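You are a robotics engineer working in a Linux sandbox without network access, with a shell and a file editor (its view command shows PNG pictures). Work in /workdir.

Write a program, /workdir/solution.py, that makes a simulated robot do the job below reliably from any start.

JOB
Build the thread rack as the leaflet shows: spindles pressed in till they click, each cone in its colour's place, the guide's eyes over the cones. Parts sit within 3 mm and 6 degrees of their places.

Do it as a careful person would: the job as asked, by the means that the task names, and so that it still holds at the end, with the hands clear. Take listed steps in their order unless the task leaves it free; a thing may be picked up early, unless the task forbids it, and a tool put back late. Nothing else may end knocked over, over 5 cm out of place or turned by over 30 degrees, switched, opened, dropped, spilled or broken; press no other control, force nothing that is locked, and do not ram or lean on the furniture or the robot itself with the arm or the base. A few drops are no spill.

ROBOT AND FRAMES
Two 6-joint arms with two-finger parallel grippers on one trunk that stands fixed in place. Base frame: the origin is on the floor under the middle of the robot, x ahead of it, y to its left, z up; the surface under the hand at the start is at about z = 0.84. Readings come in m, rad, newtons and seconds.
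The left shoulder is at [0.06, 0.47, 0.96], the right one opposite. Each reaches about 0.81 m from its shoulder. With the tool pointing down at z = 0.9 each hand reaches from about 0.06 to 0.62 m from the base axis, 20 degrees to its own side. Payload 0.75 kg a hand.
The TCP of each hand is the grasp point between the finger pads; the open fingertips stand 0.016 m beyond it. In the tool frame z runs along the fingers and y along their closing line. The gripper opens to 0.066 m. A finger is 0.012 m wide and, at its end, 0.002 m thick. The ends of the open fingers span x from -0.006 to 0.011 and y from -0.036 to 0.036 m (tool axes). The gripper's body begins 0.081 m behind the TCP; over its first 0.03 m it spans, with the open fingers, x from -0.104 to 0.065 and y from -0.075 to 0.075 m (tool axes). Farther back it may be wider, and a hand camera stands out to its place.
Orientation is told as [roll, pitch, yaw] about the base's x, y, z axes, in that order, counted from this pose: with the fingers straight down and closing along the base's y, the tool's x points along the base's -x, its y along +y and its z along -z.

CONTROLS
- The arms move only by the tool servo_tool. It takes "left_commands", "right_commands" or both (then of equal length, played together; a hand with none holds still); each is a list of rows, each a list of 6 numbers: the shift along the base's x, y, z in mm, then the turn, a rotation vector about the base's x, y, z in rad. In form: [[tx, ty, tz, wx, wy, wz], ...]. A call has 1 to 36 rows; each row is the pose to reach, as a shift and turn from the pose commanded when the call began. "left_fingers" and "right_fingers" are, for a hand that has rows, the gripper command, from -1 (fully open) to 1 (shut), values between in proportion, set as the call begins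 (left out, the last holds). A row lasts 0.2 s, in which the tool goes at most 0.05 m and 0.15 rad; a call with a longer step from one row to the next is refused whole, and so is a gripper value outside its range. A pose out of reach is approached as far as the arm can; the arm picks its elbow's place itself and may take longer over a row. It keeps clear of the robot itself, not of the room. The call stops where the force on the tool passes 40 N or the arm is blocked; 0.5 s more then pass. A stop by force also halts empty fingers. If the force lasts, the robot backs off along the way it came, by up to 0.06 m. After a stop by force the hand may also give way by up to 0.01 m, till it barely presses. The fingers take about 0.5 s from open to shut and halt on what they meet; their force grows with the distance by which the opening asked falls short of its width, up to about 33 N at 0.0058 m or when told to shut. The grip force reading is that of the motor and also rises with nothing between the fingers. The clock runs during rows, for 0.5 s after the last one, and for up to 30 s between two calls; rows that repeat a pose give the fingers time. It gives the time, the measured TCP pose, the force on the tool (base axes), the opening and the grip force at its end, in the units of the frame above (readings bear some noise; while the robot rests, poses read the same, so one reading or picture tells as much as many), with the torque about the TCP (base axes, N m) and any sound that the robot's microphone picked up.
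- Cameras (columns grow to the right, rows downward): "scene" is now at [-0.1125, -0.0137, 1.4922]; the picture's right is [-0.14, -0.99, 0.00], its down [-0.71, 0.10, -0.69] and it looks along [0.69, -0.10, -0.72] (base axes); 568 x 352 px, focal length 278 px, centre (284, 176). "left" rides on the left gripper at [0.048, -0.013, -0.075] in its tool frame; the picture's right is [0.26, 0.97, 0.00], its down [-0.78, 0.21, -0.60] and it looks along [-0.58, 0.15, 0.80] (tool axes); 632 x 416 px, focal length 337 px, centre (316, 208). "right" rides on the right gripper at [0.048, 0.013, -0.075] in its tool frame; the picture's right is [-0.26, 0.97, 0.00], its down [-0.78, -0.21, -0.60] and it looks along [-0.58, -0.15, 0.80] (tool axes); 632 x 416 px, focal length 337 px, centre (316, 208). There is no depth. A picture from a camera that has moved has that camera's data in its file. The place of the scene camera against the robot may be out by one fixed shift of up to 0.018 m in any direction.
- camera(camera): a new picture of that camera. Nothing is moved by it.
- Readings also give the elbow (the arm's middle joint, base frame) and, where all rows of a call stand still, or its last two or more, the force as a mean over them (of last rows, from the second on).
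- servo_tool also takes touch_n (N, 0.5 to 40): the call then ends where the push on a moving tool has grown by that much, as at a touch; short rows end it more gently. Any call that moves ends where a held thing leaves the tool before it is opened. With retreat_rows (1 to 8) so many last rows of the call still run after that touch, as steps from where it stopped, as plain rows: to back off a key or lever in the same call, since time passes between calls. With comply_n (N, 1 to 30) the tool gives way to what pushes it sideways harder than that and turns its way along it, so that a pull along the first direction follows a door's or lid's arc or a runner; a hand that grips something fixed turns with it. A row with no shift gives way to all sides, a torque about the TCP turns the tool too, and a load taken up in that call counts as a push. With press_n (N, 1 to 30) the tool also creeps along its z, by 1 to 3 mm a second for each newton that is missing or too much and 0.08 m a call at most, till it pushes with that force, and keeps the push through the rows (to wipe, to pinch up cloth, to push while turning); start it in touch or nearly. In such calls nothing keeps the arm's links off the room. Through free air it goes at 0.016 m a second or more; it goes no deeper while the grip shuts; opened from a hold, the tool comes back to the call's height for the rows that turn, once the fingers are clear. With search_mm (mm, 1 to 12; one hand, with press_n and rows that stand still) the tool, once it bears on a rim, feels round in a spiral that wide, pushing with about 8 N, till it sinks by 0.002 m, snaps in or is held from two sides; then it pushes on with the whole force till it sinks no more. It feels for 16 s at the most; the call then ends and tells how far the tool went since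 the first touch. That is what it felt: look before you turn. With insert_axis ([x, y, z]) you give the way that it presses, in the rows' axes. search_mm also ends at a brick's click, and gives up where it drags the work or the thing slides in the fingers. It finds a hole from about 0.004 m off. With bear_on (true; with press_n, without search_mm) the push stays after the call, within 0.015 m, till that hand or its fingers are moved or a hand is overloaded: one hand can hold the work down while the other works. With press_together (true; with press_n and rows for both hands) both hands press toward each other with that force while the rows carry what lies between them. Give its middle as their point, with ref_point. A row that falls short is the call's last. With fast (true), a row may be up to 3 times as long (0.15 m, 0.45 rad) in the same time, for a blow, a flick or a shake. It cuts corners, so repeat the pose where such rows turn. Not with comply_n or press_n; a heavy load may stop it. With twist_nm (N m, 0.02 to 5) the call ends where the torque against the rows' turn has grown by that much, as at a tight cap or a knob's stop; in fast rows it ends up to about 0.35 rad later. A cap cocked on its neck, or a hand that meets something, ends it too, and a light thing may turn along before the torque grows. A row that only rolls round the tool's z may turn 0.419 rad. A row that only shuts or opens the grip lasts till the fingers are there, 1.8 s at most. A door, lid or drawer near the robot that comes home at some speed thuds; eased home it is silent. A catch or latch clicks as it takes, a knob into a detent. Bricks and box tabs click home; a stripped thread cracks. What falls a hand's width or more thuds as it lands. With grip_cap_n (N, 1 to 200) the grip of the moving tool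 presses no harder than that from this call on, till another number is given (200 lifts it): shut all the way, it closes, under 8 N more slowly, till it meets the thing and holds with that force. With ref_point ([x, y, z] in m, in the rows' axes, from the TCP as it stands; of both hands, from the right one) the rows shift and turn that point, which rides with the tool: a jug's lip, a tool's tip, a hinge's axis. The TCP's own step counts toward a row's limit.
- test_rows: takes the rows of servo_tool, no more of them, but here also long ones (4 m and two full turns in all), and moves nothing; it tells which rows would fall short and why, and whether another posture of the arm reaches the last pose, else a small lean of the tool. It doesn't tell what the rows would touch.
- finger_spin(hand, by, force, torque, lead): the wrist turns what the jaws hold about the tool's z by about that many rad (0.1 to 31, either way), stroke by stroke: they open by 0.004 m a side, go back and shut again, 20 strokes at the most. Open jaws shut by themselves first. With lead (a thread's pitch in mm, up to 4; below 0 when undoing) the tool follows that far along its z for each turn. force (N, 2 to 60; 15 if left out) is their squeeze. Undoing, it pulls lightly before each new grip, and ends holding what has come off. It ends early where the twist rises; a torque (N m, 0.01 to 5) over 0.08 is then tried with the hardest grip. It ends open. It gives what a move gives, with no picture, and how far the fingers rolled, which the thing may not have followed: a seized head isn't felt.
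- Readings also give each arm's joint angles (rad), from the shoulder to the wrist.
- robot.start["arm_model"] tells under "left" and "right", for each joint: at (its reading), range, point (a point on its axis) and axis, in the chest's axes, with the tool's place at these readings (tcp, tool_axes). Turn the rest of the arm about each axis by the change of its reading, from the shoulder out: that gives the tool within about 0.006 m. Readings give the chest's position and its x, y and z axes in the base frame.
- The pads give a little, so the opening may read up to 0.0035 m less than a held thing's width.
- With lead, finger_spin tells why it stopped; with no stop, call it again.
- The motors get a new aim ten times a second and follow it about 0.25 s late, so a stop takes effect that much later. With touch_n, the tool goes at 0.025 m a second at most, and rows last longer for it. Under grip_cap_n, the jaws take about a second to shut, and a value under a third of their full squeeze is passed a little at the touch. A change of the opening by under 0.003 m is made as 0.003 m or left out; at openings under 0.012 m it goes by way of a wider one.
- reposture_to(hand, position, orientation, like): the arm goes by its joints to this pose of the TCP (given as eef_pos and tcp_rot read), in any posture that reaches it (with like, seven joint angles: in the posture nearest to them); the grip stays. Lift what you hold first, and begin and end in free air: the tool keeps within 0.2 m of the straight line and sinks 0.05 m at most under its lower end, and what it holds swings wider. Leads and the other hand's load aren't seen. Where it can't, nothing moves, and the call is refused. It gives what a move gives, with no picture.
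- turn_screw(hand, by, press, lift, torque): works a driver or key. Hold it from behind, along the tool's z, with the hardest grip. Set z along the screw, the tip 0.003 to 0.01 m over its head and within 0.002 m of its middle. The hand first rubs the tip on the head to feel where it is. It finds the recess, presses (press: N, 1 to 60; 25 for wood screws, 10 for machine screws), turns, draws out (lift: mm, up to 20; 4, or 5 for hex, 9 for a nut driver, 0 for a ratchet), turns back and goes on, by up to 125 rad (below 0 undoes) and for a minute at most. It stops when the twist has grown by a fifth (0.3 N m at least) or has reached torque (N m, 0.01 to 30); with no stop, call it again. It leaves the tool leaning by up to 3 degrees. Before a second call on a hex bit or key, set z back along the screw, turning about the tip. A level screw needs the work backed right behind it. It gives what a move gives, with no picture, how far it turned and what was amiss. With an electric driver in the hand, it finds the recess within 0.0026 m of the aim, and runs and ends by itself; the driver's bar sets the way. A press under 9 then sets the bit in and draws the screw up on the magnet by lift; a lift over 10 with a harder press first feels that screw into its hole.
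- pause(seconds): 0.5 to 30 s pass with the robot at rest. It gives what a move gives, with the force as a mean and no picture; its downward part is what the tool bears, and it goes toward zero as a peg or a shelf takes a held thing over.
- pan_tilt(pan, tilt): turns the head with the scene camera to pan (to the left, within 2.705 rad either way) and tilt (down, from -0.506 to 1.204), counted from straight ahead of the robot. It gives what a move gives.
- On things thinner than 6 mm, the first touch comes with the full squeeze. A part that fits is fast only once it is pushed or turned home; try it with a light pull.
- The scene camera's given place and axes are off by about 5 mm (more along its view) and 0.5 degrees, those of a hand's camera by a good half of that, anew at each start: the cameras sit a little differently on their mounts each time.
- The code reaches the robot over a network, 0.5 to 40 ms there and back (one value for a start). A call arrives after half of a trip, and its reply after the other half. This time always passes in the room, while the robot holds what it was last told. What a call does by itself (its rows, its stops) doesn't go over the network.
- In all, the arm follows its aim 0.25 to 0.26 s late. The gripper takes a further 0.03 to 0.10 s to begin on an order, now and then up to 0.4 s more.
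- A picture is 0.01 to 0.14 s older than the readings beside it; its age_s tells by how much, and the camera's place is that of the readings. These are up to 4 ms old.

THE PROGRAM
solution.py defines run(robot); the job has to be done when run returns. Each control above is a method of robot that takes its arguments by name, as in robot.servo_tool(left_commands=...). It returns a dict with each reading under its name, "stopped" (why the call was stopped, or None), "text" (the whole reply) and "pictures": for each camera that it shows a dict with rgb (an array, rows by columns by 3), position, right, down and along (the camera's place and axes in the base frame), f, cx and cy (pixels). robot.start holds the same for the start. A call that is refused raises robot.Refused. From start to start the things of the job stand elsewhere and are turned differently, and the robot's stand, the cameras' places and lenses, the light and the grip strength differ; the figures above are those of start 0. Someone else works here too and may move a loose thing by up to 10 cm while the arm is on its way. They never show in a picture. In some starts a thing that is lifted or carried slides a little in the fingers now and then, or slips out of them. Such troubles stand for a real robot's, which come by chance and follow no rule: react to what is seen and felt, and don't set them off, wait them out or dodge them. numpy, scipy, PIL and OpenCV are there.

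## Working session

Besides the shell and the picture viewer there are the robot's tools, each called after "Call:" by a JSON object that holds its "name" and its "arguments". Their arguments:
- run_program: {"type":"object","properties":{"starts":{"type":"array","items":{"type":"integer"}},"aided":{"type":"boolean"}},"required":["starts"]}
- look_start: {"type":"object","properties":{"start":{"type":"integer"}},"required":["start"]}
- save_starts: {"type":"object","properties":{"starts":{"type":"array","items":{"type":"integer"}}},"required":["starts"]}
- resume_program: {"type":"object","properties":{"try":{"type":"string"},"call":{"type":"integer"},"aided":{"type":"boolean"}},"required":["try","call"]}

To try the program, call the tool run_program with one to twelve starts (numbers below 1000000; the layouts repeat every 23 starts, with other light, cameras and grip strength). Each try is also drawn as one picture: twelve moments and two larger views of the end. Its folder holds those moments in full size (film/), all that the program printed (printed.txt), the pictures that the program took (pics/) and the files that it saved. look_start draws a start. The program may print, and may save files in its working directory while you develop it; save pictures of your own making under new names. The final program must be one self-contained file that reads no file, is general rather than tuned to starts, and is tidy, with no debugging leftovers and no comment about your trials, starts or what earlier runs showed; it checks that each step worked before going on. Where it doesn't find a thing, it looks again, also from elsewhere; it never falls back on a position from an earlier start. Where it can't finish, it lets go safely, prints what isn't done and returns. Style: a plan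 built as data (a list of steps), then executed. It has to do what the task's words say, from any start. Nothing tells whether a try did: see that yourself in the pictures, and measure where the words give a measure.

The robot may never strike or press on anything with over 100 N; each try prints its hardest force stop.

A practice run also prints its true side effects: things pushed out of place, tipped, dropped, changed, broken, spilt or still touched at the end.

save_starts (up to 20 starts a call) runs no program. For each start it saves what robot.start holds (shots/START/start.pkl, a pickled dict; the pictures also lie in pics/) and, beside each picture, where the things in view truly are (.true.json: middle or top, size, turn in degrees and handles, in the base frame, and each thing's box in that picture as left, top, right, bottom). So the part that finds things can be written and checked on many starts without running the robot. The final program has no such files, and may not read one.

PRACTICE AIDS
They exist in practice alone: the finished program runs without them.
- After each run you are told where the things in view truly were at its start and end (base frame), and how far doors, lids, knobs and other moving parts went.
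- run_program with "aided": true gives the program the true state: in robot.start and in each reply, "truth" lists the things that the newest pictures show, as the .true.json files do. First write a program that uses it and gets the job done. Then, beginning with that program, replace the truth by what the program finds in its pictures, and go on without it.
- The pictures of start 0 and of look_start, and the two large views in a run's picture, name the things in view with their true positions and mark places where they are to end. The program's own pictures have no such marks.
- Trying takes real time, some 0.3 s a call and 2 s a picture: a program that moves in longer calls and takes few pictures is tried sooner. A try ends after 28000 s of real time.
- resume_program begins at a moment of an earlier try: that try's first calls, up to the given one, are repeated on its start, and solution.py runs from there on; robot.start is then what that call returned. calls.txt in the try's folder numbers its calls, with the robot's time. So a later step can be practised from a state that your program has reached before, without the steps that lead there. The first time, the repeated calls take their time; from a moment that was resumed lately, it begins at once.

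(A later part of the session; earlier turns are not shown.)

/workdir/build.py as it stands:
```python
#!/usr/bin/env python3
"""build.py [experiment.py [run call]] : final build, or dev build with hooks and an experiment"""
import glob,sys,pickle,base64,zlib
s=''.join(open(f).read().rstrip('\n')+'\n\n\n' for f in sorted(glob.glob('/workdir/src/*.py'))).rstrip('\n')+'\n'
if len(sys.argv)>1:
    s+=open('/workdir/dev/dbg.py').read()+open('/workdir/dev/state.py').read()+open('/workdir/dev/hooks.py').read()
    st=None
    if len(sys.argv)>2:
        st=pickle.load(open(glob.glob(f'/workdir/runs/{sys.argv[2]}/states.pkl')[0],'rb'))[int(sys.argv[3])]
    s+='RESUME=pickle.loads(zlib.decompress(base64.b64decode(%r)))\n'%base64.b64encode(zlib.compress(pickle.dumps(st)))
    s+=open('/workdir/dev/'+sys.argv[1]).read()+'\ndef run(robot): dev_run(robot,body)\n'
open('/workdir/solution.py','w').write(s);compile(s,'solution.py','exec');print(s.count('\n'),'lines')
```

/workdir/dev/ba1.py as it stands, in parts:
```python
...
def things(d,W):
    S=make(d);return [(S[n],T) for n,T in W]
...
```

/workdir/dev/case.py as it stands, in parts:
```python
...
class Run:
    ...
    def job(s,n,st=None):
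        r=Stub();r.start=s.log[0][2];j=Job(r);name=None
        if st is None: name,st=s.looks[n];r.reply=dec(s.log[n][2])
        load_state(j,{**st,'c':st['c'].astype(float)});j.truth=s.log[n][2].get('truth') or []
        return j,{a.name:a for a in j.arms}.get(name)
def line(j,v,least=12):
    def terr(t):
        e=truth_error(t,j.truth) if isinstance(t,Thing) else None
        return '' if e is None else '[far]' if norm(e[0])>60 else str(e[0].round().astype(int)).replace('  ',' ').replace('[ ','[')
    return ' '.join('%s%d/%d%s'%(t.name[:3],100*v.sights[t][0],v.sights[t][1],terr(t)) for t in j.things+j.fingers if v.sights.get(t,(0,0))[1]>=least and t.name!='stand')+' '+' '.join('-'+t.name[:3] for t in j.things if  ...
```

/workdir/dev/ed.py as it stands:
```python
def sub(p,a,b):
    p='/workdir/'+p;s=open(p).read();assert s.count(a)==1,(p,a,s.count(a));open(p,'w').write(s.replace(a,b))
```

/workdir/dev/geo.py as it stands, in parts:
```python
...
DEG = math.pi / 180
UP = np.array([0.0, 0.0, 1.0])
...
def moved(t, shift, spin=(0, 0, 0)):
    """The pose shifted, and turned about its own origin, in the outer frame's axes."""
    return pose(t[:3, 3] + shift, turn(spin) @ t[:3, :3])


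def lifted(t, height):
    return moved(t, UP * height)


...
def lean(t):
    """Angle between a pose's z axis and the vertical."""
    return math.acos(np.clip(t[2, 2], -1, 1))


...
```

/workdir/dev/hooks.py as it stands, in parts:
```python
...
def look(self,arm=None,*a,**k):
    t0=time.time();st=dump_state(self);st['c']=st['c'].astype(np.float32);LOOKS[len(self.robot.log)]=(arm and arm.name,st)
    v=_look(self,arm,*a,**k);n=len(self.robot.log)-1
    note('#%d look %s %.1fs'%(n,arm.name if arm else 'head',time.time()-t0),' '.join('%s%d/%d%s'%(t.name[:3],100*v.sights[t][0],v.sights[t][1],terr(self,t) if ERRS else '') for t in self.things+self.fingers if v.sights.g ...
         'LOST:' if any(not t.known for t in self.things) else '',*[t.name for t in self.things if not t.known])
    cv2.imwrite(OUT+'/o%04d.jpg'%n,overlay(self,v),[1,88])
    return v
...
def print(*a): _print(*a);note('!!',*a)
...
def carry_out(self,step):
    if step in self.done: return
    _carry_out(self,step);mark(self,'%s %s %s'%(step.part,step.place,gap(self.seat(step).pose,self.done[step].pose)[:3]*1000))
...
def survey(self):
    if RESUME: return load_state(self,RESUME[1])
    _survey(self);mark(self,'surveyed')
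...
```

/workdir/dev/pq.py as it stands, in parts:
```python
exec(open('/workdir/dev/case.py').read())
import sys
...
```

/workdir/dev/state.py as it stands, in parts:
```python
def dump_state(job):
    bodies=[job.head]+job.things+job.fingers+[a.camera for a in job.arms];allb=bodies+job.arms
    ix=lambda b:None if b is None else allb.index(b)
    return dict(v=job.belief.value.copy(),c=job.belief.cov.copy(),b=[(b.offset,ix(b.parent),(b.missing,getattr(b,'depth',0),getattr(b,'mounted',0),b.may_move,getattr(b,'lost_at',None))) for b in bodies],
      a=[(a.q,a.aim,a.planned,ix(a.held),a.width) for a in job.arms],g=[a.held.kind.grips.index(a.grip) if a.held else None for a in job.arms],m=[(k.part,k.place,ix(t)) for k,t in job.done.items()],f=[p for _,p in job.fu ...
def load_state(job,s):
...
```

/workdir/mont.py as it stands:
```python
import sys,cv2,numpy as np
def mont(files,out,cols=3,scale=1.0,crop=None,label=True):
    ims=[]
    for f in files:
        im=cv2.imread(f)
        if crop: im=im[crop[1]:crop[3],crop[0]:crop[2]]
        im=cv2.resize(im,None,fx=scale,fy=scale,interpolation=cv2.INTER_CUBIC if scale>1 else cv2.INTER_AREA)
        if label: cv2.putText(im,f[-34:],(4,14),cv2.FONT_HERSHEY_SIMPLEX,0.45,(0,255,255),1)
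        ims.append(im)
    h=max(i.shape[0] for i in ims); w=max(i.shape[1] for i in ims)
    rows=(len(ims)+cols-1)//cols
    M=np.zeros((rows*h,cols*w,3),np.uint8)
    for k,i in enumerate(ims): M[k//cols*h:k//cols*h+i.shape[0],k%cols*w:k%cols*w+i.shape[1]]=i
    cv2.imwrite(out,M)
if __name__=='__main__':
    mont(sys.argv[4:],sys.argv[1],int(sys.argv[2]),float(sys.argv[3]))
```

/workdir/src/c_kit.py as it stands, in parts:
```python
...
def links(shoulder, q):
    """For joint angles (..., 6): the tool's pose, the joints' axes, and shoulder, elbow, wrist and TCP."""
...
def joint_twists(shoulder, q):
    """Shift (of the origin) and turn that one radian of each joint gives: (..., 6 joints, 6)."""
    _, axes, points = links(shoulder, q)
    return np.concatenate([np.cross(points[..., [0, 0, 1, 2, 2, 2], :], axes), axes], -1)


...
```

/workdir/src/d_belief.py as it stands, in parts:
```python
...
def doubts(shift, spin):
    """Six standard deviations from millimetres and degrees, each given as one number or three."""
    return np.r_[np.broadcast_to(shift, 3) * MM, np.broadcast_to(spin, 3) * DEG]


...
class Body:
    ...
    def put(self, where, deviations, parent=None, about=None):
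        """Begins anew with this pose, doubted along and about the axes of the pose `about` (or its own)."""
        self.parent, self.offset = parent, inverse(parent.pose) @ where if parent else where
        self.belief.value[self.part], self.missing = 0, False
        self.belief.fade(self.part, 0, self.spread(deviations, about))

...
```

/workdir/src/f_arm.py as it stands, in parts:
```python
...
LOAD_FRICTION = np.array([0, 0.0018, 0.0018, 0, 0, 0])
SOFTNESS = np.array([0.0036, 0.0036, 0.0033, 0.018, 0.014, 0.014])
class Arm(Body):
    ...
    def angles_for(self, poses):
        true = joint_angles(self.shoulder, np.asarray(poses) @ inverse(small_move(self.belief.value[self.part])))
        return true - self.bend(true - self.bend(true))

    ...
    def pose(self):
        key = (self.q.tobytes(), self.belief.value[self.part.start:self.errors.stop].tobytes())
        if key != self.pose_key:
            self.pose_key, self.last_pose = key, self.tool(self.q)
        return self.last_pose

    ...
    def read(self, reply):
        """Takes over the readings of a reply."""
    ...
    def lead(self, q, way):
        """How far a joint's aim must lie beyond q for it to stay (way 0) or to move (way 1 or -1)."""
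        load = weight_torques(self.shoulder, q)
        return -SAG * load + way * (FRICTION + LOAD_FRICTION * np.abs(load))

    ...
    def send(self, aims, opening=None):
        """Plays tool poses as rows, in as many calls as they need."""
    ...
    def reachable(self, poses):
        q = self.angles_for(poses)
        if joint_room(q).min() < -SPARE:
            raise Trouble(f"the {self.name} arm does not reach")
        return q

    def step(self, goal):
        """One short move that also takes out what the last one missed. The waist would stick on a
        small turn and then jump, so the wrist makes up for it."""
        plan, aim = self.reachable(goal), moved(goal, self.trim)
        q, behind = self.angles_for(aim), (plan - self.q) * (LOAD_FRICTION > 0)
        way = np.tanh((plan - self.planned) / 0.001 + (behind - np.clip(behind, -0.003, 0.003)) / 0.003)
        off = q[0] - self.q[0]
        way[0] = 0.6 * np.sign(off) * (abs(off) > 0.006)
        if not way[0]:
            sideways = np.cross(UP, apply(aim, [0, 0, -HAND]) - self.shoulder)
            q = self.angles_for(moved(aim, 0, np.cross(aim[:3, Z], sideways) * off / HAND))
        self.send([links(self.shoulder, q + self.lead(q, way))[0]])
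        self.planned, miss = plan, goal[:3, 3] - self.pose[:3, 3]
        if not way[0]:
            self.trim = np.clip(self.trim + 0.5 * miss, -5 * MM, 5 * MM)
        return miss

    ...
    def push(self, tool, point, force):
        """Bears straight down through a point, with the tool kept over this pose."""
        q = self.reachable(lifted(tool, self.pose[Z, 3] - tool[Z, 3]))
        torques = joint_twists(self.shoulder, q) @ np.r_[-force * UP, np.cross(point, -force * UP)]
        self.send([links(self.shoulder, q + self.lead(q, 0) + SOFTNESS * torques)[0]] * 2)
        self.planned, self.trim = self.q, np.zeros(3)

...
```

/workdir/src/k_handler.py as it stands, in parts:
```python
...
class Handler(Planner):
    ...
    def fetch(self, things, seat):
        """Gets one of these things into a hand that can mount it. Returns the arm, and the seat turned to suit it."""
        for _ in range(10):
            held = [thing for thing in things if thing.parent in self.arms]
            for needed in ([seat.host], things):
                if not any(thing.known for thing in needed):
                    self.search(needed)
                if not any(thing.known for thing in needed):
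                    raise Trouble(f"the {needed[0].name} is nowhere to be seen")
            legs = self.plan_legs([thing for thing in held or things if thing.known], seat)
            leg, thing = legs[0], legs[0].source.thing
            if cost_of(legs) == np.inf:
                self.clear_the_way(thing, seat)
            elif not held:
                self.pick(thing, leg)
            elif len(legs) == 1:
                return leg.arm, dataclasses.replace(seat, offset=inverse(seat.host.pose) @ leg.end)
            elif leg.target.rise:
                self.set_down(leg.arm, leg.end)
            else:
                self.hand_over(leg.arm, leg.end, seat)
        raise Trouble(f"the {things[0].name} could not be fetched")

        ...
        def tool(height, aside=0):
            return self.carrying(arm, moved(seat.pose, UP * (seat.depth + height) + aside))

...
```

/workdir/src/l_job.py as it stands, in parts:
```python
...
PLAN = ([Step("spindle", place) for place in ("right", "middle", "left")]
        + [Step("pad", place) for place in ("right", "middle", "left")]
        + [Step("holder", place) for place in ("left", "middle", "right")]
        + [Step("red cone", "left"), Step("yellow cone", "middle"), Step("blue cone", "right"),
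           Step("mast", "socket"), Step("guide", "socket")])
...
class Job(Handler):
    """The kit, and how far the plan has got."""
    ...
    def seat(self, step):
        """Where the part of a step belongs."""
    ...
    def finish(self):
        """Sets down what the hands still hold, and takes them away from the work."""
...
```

```bash
cd /workdir; f(){ grep -v "^      step" runs/$1/detail.txt | sed -E 's/ (boa|red|yel|blu|hol|fin|pad)[0-9]+\/[0-9]+(\[[^]]*\])?//g' | cut -c1-200; }; echo "== 72"; f 036_start72 | grep -B7 -A8 "is fast"; awk '/is fast/{exit} {a[NR]=$0} END{for(i=NR-16;i<=NR;i++)print substr(a[i],1,160)}' runs/036_start72/detail.txt | grep step; echo "== 78"; f 036_start78 | grep -B8 -A6 "has moved"; echo "== 80"; f 036_start80 | grep -B16 -A22 "not gone home"
```

```text
== 72
#21 look right 4.3s bas95/376[4 -4 0] spi45/12[5 -4 0] spi87/67[5 -4 0] gui81/351[4 -3 0] 
== call 21 t=63 surveyed
#22 look head 14.3s bas96/61[4 -4 0] spi75/32[5 -3 0] spi75/31[5 -4 0] spi77/17[5 -4 0] gui91/104[4 -3 0] 
  > plan_legs #22 18.6s spindle R45/36(1.4)
#24 look right 6.2s spi75/108[6 -4 0] 
#26 look right 4.9s spi77/109[6 -4 0] 
  > grasp #33 42.2s True spindle w 8.5 F 33
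!! spindle, right: the spindle is fast
  > recover #40 2.1s 
#41 look head 7.5s bas94/95[5 -5 0] spi87/13[5 -4 -2] spi75/20[6 -5 0] spi76/17[6 -5 0] 
  > plan_legs #41 12.5s spindle R45/36(1.5)
#43 look right 6.2s spi67/90[6 -4 -2] 
#45 look right 2.9s spi63/105[6 -5 -2] 
  > grasp #49 28.9s True spindle w 8.5 F 33
#53 look right 1.8s bas94/26[5 -5 0] spi62/111[6 -5 0] 
  > refit_held 1mm/0deg [6 -6 0] 01mm0.75
      step r z 896.8 miss [ 0.7 -0.3 -1.1] F [ -4.4 -11.    1.5] w 32.0
      step r z 892.4 miss [ 2.7 -0.5  0.1] F [ -6.7 -12.6   0.3] w 32.0
      step r z 888.1 miss [ 1.9 -1.2 -0.3] F [ -6.1 -12.5  -0.1] w 32.0
      step r z 888.1 miss [-0.1 -0.4 -2.3] F [-0.5 -3.5 -0.9] w 32.0
      step r z 888.1 miss [-1.1 -0.7 -3.2] F [1.9 4.  0.5] w 32.0
      step r z 888.1 miss [-1.  -0.7 -3.1] F [0.9 3.  1.1] w 32.0
      step r z 897.9 miss [0.1 0.3 5.5] F [ 1.8  3.1 -7.2] w 8.5
      step r z 893.0 miss [ 0.2 -0.4  2.1] F [1.3 1.9 3.2] w 8.5
      step r z 888.1 miss [-0.3 -1.2 -2.5] F [1.8 4.3 6.1] w 8.5
== 78
  > grasp #127 28.5s True spindle w 8.7 F 33
#131 look left 7.1s bas88/87[4 -1 0] spi29/107[0 0 -3] 
  > refit_held 22mm/6deg [5 -2 -22] 022mm0.51
  > plan_legs #131 0.1s spindle L44/36(0.6)
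  > watch #135 14.4s right
#136 look left 7.1s bas81/299[4 -1 0] spi81/25[4 -1 0] spi67/81[4 -1 0] spi55/92[5 -2 -22] 
#137 look right 19.8s bas93/282[4 -1 0] spi79/72[4 -1 0] spi79/97[4 -1 0] spi56/56[5 -1 -22] gui86/293[4 -1 0] 
  > refit_held 20mm/2deg [5 -1 -2] 020mm0.83
!! spindle, left: the spindle or its place has moved
  > recover #139 13.5s 
#140 look head 3.5s bas83/101[4 -1 0] spi93/24[4 -1 0] spi92/26[4 -1 0] gui80/84[4 -1 0] mas89/34[4 0 0] 
  > plan_legs #140 0.1s spindle L42/36(0.5)
  > watch #145 5.7s right
#146 look left 3.7s bas95/56[4 -1 0] spi93/28[4 -1 0] spi54/109[4 -2 -1] gui69/181[4 -1 0] 
  > refit_held 2mm/1deg [3 -1 1] 02mm0.71
== 80
  > refit_held 1mm/0deg [1 -2 -2] 01mm0.58
#878 look left 7.3s bas85/182[3 -4 -2] gui55/211[3 -2 -3] mas62/161[2 -6 0] 
  > refit_held 1mm/1deg [3 -2 -3] 01mm0.68
#882 look left 3.4s bas86/187[3 -4 -2] gui67/230[3 -2 -2] mas63/154[2 -6 -1] 
#897 look right 1.6s gui54/234[2 -2 -2] mas18/12[2 -6 -1] 
  > refit_held 0mm/2deg [1 -2 -3] 00mm0.62
#898 look left 8.0s bas86/180[3 -4 -2] gui65/218[2 -3 -3] mas78/164[3 -4 -1] 
#903 look left 4.6s bas84/185[3 -4 -2] gui72/245[3 -2 0] mas77/140[3 -3 -1] 
#913 look right 1.8s gui55/243[3 -2 -1] 
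  > refit_held 0mm/5deg [2 -2 -3] 00mm0.66
#914 look left 31.9s bas89/176[3 -4 -2] gui69/252[3 -2 -1] mas67/107[2 -3 0] 
  > enter #914 317.4s rel [1.1 1.1 4. ] tilt [ 1.  -0.2  0. ] sd [0.2 0.4 0.4]
  > push #916 5.2s 6 [-0.1 -3.   1.3] F [-3.3 -4.4  1.5] 
  > push #917 6.5s 4 [-0.7 -3.8  1.4] F [-3.7 -6.7 -2. ] 
#923 look left 3.5s bas88/174[3 -4 -2] gui61/345[3 -3 0] mas68/109[3 -4 -2] 
#924 look right 4.2s gui87/230[2 -3 -6] mas58/23[3 -4 -2] 
!! guide, socket: the guide has not gone home
  > recover #926 2.5s 
#927 look head 2.3s bas93/82[3 -4 -1] 
  > plan_legs #927 0.0s guide R70/16(1.3)
#931 look right 2.3s bas86/130[3 -4 -1] gui77/333[3 -2 -1] mas70/115[3 -3 -1] 
#933 look right 1.8s bas88/138[3 -4 -1] gui73/272[3 -2 -1] mas73/121[3 -3 -1] 
  > grasp #939 31.3s True guide w 21.2 F 24
#943 look right 1.3s bas84/74[3 -4 -1] gui78/186[3 -3 -2] mas80/153[3 -3 -1] 
  > plan_legs #943 0.0s guide R70/16(1.0)
  > watch #945 7.3s left
#946 look right 1.3s bas81/77[3 -3 -1] gui78/184[2 -2 -2] mas87/150[3 -3 -1] 
#947 look left 5.0s bas84/196[3 -3 -1] gui65/149[3 -3 -1] mas83/192[3 -3 -1] 
#951 look left 3.5s bas82/197[3 -3 -1] gui69/154[3 -2 1] mas79/174[3 -3 -1] 
#960 look right 3.0s bas84/98[3 -3 -1] gui75/184[3 -3 -1] mas80/124[3 -3 -1] 
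#961 look left 6.5s bas83/198[3 -3 -1] gui57/176[3 -3 -1] mas80/140[3 -3 -1] 
  > refit_held 1mm/0deg [3 -3 -2] 01mm0.67
  > enter #961 67.8s rel [ 0.1 -0.5  7.2] tilt [-0.  -2.4  0. ] sd [0.2 0.5 0.2]
  > push #963 5.5s 6 [-1.6  0.3  0.2] F [-2.2 -2.3  2.5] 
  > push #964 5.9s 4 [-1.4  0.3  0.3] F [1.2 2.4 2.4] 
#970 look left 2.0s bas82/201[3 -3 -1] gui66/243[3 -3 0] mas76/130[3 -4 -1] 
#971 look right 3.5s bas89/139[3 -3 -1] gui78/324[3 -2 -1] mas77/109[3 -3 -1] 
  > leave_in_seat #971 25.5s [ 0.3  0.  -0. ]
== call 971 t=1868 guide socket [ 0.2 -0.   2.1]
```

```bash
cd /workdir; export OMP_NUM_THREADS=1 OPENBLAS_NUM_THREADS=1; python3 - <<'E'
exec(open('/workdir/dev/ed.py').read())
sub('src/f_arm.py','''    def step(self, goal):''','''    def lagging(self, q):
        """Which way, and how clearly, shoulder and elbow have yet to turn to reach these angles."""
        behind = (q - self.q) * (LOAD_FRICTION > 0) / 0.003
        return behind - np.clip(behind, -1, 1)

    def step(self, goal):''')
sub('src/f_arm.py','''        q, behind = self.angles_for(aim), (plan - self.q) * (LOAD_FRICTION > 0)
        way = np.tanh((plan - self.planned) / 0.001 + (behind - np.clip(behind, -0.003, 0.003)) / 0.003)
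''','''        q, way = self.angles_for(aim), np.tanh((plan - self.planned) / 0.001 + self.lagging(plan))
''')
sub('src/f_arm.py','''        """Bears straight down through a point, with the tool kept over this pose."""
        q = self.reachable(lifted(tool, self.pose[Z, 3] - tool[Z, 3]))
        torques = joint_twists(self.shoulder, q) @ np.r_[-force * UP, np.cross(point, -force * UP)]
        self.send([links(self.shoulder, q + self.lead(q, 0) + SOFTNESS * torques)[0]] * 2)
''','''        """Bears straight down through a point, and steers the tool back over this pose."""
        q = self.reachable(moved(tool, (tool - self.pose)[:3, 3] * [0.4, 0.4, -1]))
        torques = joint_twists(self.shoulder, q) @ np.r_[-force * UP, np.cross(point, -force * UP)]
        self.send([links(self.shoulder, q + self.lead(q, np.tanh(self.lagging(q))) + SOFTNESS * torques)[0]] * 2)
''')
sub('src/k_handler.py','''            held = [thing for thing in things if thing.parent in self.arms]
            for needed in ([seat.host], things):
''','''            chosen = [thing for thing in things if thing.parent in (*self.arms, seat.host)] or things
            for needed in ([seat.host], chosen):
''')
sub('src/k_handler.py','''[thing for thing in held or things if thing.known]''','''[thing for thing in chosen if thing.known]''')
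sub('src/k_handler.py','''            elif not held:
''','''            elif thing.parent not in self.arms:
''')
sub('src/k_handler.py','''        """Gets one of these things into a hand that can mount it. Returns the arm, and the seat turned to suit it."""
''','''        """Gets one of these things into a hand that can mount it, first of all one that sits badly in the seat.
        Returns the arm, and the seat turned to suit it."""
''')
E
cat > dev/v14.py <<'E'
exec(open('/workdir/dev/case.py').read())
for run,ns in (('036_start119',(114,115)),('036_start82',(165,166))):
  R=Run(run)
  for tilt in (1,3,4,5):
    print(run,'tilt',tilt);prev=None
    for n in ns:
        j,arm=R.job(n,None)
        if prev is not None:
            r=j.robot.reply;load_state(j,prev)
        else:
            t=[t for t in j.things if t.name=='spindle' and t.parent is j.base and t.may_move][0];k=j.things.index(t)
            t.put(t.pose,doubts((0.7,0.7,4),(tilt,tilt,1)),j.base)
        v=j.look(arm);t=j.things[k];print('  ',n,line(j,v)[:150],'lean %.1f'%(lean(t.pose)/DEG));prev=dump_state(j)
E
grep -n "look\|!!" runs/036_start82/detail.txt | grep -B3 "not gone" | cut -c1-60; cd dev; python3 v14.py
```

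```text
124:#155 look right 95.5s boa97/14 bas88/258[0 5 0] pad92/23
134:#165 look right 11.7s boa93/29 bas91/286[-1 5 0] pad95/2
135:#166 look left 13.2s bas89/103[-1 5 0] spi79/108[-2 4 0]
136:!! spindle, left: the spindle has not gone home
036_start119 tilt 1
   114 boa88/18 bas93/309[-4 1 0] hol84/30[-4 2 0] spi75/69[-4 1 0] spi51/100[-3 -1 3] gui61/195[-5 2 0] fin3/37 fin49/62 fin95/73 fin99/78  lean 1.2
   115 bas87/176[-4 1 0] hol98/54[-4 2 0] spi78/55[-4 1 0] spi46/102[-3 0 1] gui52/152[-5 1 0] fin96/78 fin75/78  lean 1.5
036_start119 tilt 3
   114 boa84/18 bas93/309[-4 1 0] hol84/30[-4 2 0] spi76/70[-4 1 0] spi70/93[-3 -1 0] gui61/194[-5 2 0] fin3/37 fin49/62 fin95/73 fin99/78  lean 2.6
   115 bas88/176[-4 1 0] hol98/55[-4 2 0] spi79/55[-4 1 0] spi40/109[-4 0 -4] gui51/152[-5 1 0] fin96/78 fin78/78  lean 3.2
036_start119 tilt 4
   114 boa88/18 bas93/309[-4 1 0] hol84/30[-4 2 0] spi76/70[-4 1 0] spi70/93[-3 -1 0] gui61/194[-5 2 0] fin3/37 fin49/62 fin95/73 fin99/78  lean 2.7
   115 bas88/176[-4 1 0] hol98/55[-4 2 0] spi79/55[-4 1 0] spi41/109[-4 0 -4] gui51/152[-5 1 0] fin96/78 fin78/78  lean 3.3
036_start119 tilt 5
   114 boa84/18 bas93/309[-4 1 0] hol83/30[-4 2 0] spi76/70[-4 1 0] spi70/97[-3 -1 -1] gui62/193[-5 2 0] fin3/37 fin49/62 fin95/73 fin99/78  lean 2.9
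   115 bas87/176[-4 1 0] hol98/55[-4 2 0] spi79/55[-4 1 0] spi40/109[-4 0 -4] gui51/152[-5 1 0] fin96/78 fin78/78  lean 3.4
036_start82 tilt 1
   165 boa93/29 bas91/286[-1 5 0] pad95/25[-4 4 0] pad87/100[-3 5 0] pad91/71[-4 4 0] spi74/63[-1 5 0] spi80/102[-2 5 0] gui81/293[-1 4 1] fin8/38 fin89/63 f lean 7.1
   166 bas89/103[-1 5 0] spi78/108[-2 4 0] gui65/258[-1 4 1] fin97/78 fin75/78  lean 7.1
036_start82 tilt 3
   165 boa93/29 bas91/287[-1 5 0] pad95/25[-4 4 0] pad87/100[-3 5 0] pad91/71[-4 4 0] spi73/62[-1 5 0] spi80/100[-1 5 0] gui81/293[-1 4 1] fin8/38 fin89/63 f lean 7.1
   166 bas89/102[-1 5 0] spi77/108[-2 5 0] gui65/258[-1 4 1] fin97/78 fin75/78  lean 7.1
036_start82 tilt 4
   165 boa93/29 bas91/287[-1 5 0] pad95/25[-4 4 0] pad87/100[-3 5 0] pad91/71[-4 4 0] spi73/62[-1 5 0] spi82/101[-2 5 0] gui81/293[-1 4 1] fin8/38 fin89/63 f lean 7.2
   166 bas89/102[-1 5 0] spi78/108[-2 5 0] gui65/258[-1 4 1] fin97/78 fin75/78  lean 7.2
036_start82 tilt 5
   165 boa93/29 bas91/287[-1 5 0] pad95/25[-4 4 0] pad87/100[-3 5 0] pad91/71[-4 4 0] spi73/62[-1 5 0] spi81/101[-2 5 0] gui81/293[-1 4 1] fin8/38 fin89/63 f lean 7.2
   166 bas90/102[-1 5 0] spi78/108[-2 5 0] gui65/259[-1 4 0] fin97/78 fin75/78  lean 7.2
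```

```bash
cd /workdir; python3 - <<'E'
exec(open('mont.py').read().split("if __name__")[0])
mont(['runs/036_start119/o0114.jpg','runs/036_start119/o0115.jpg','runs/036_start119/o0120.jpg','runs/036_start119/o0142.jpg'],'v/a.png',2,0.8)
E
```

```text
(no output)
```

View /workdir/v/a.png

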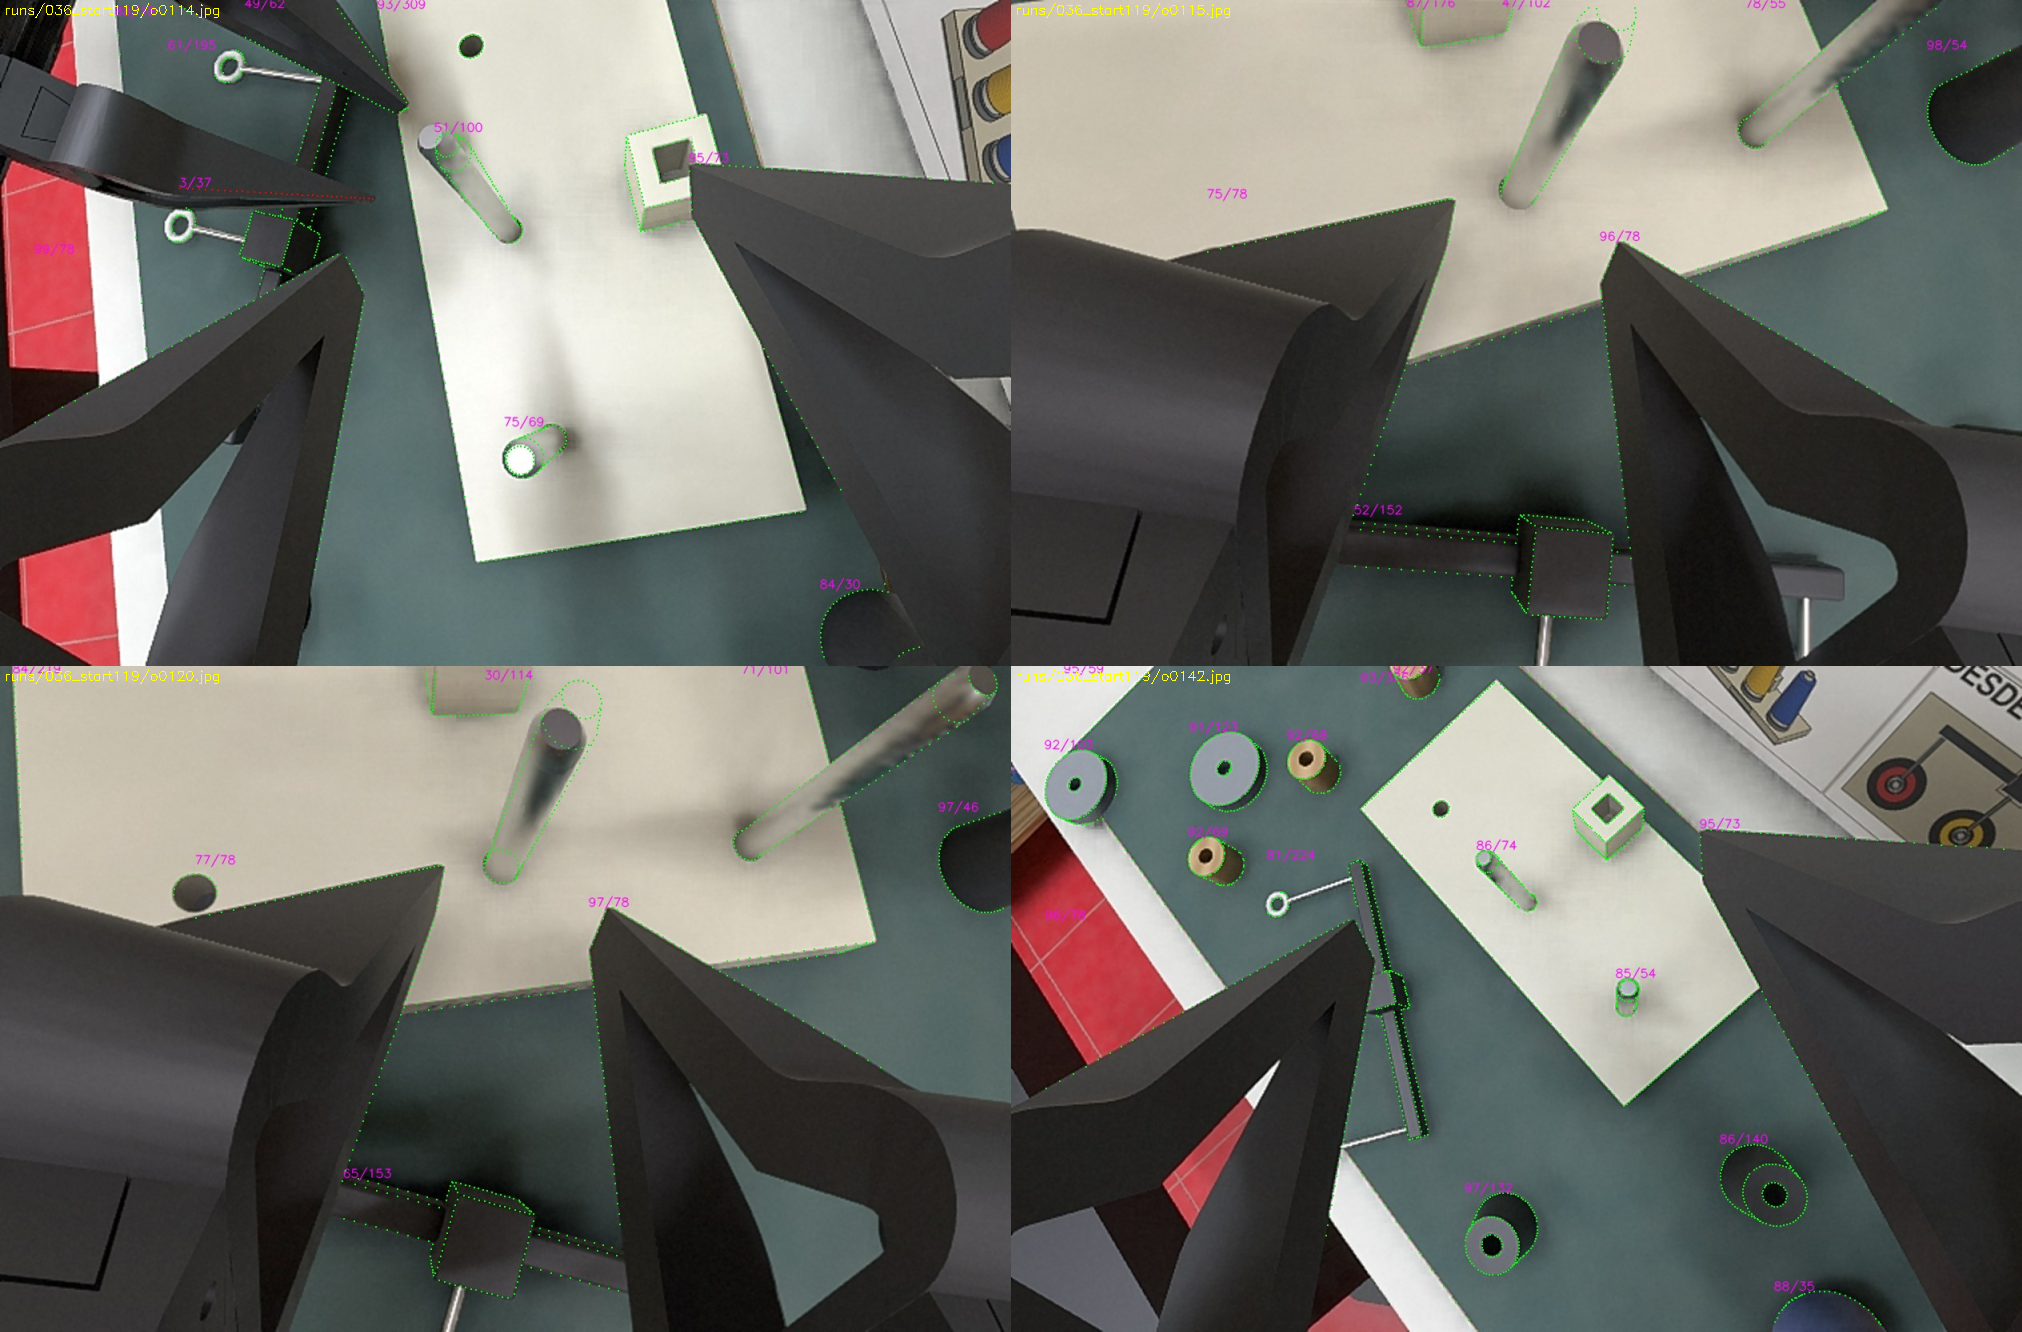

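```bash
cd /workdir; cat > dev/x10.py <<'E'
def body(robot):
    job=Job(robot);job.survey()
    for step in PLAN[:3]: job.carry_out(step)
    job.finish()
E
./build.py x10.py
```

```text
2577 lines
```

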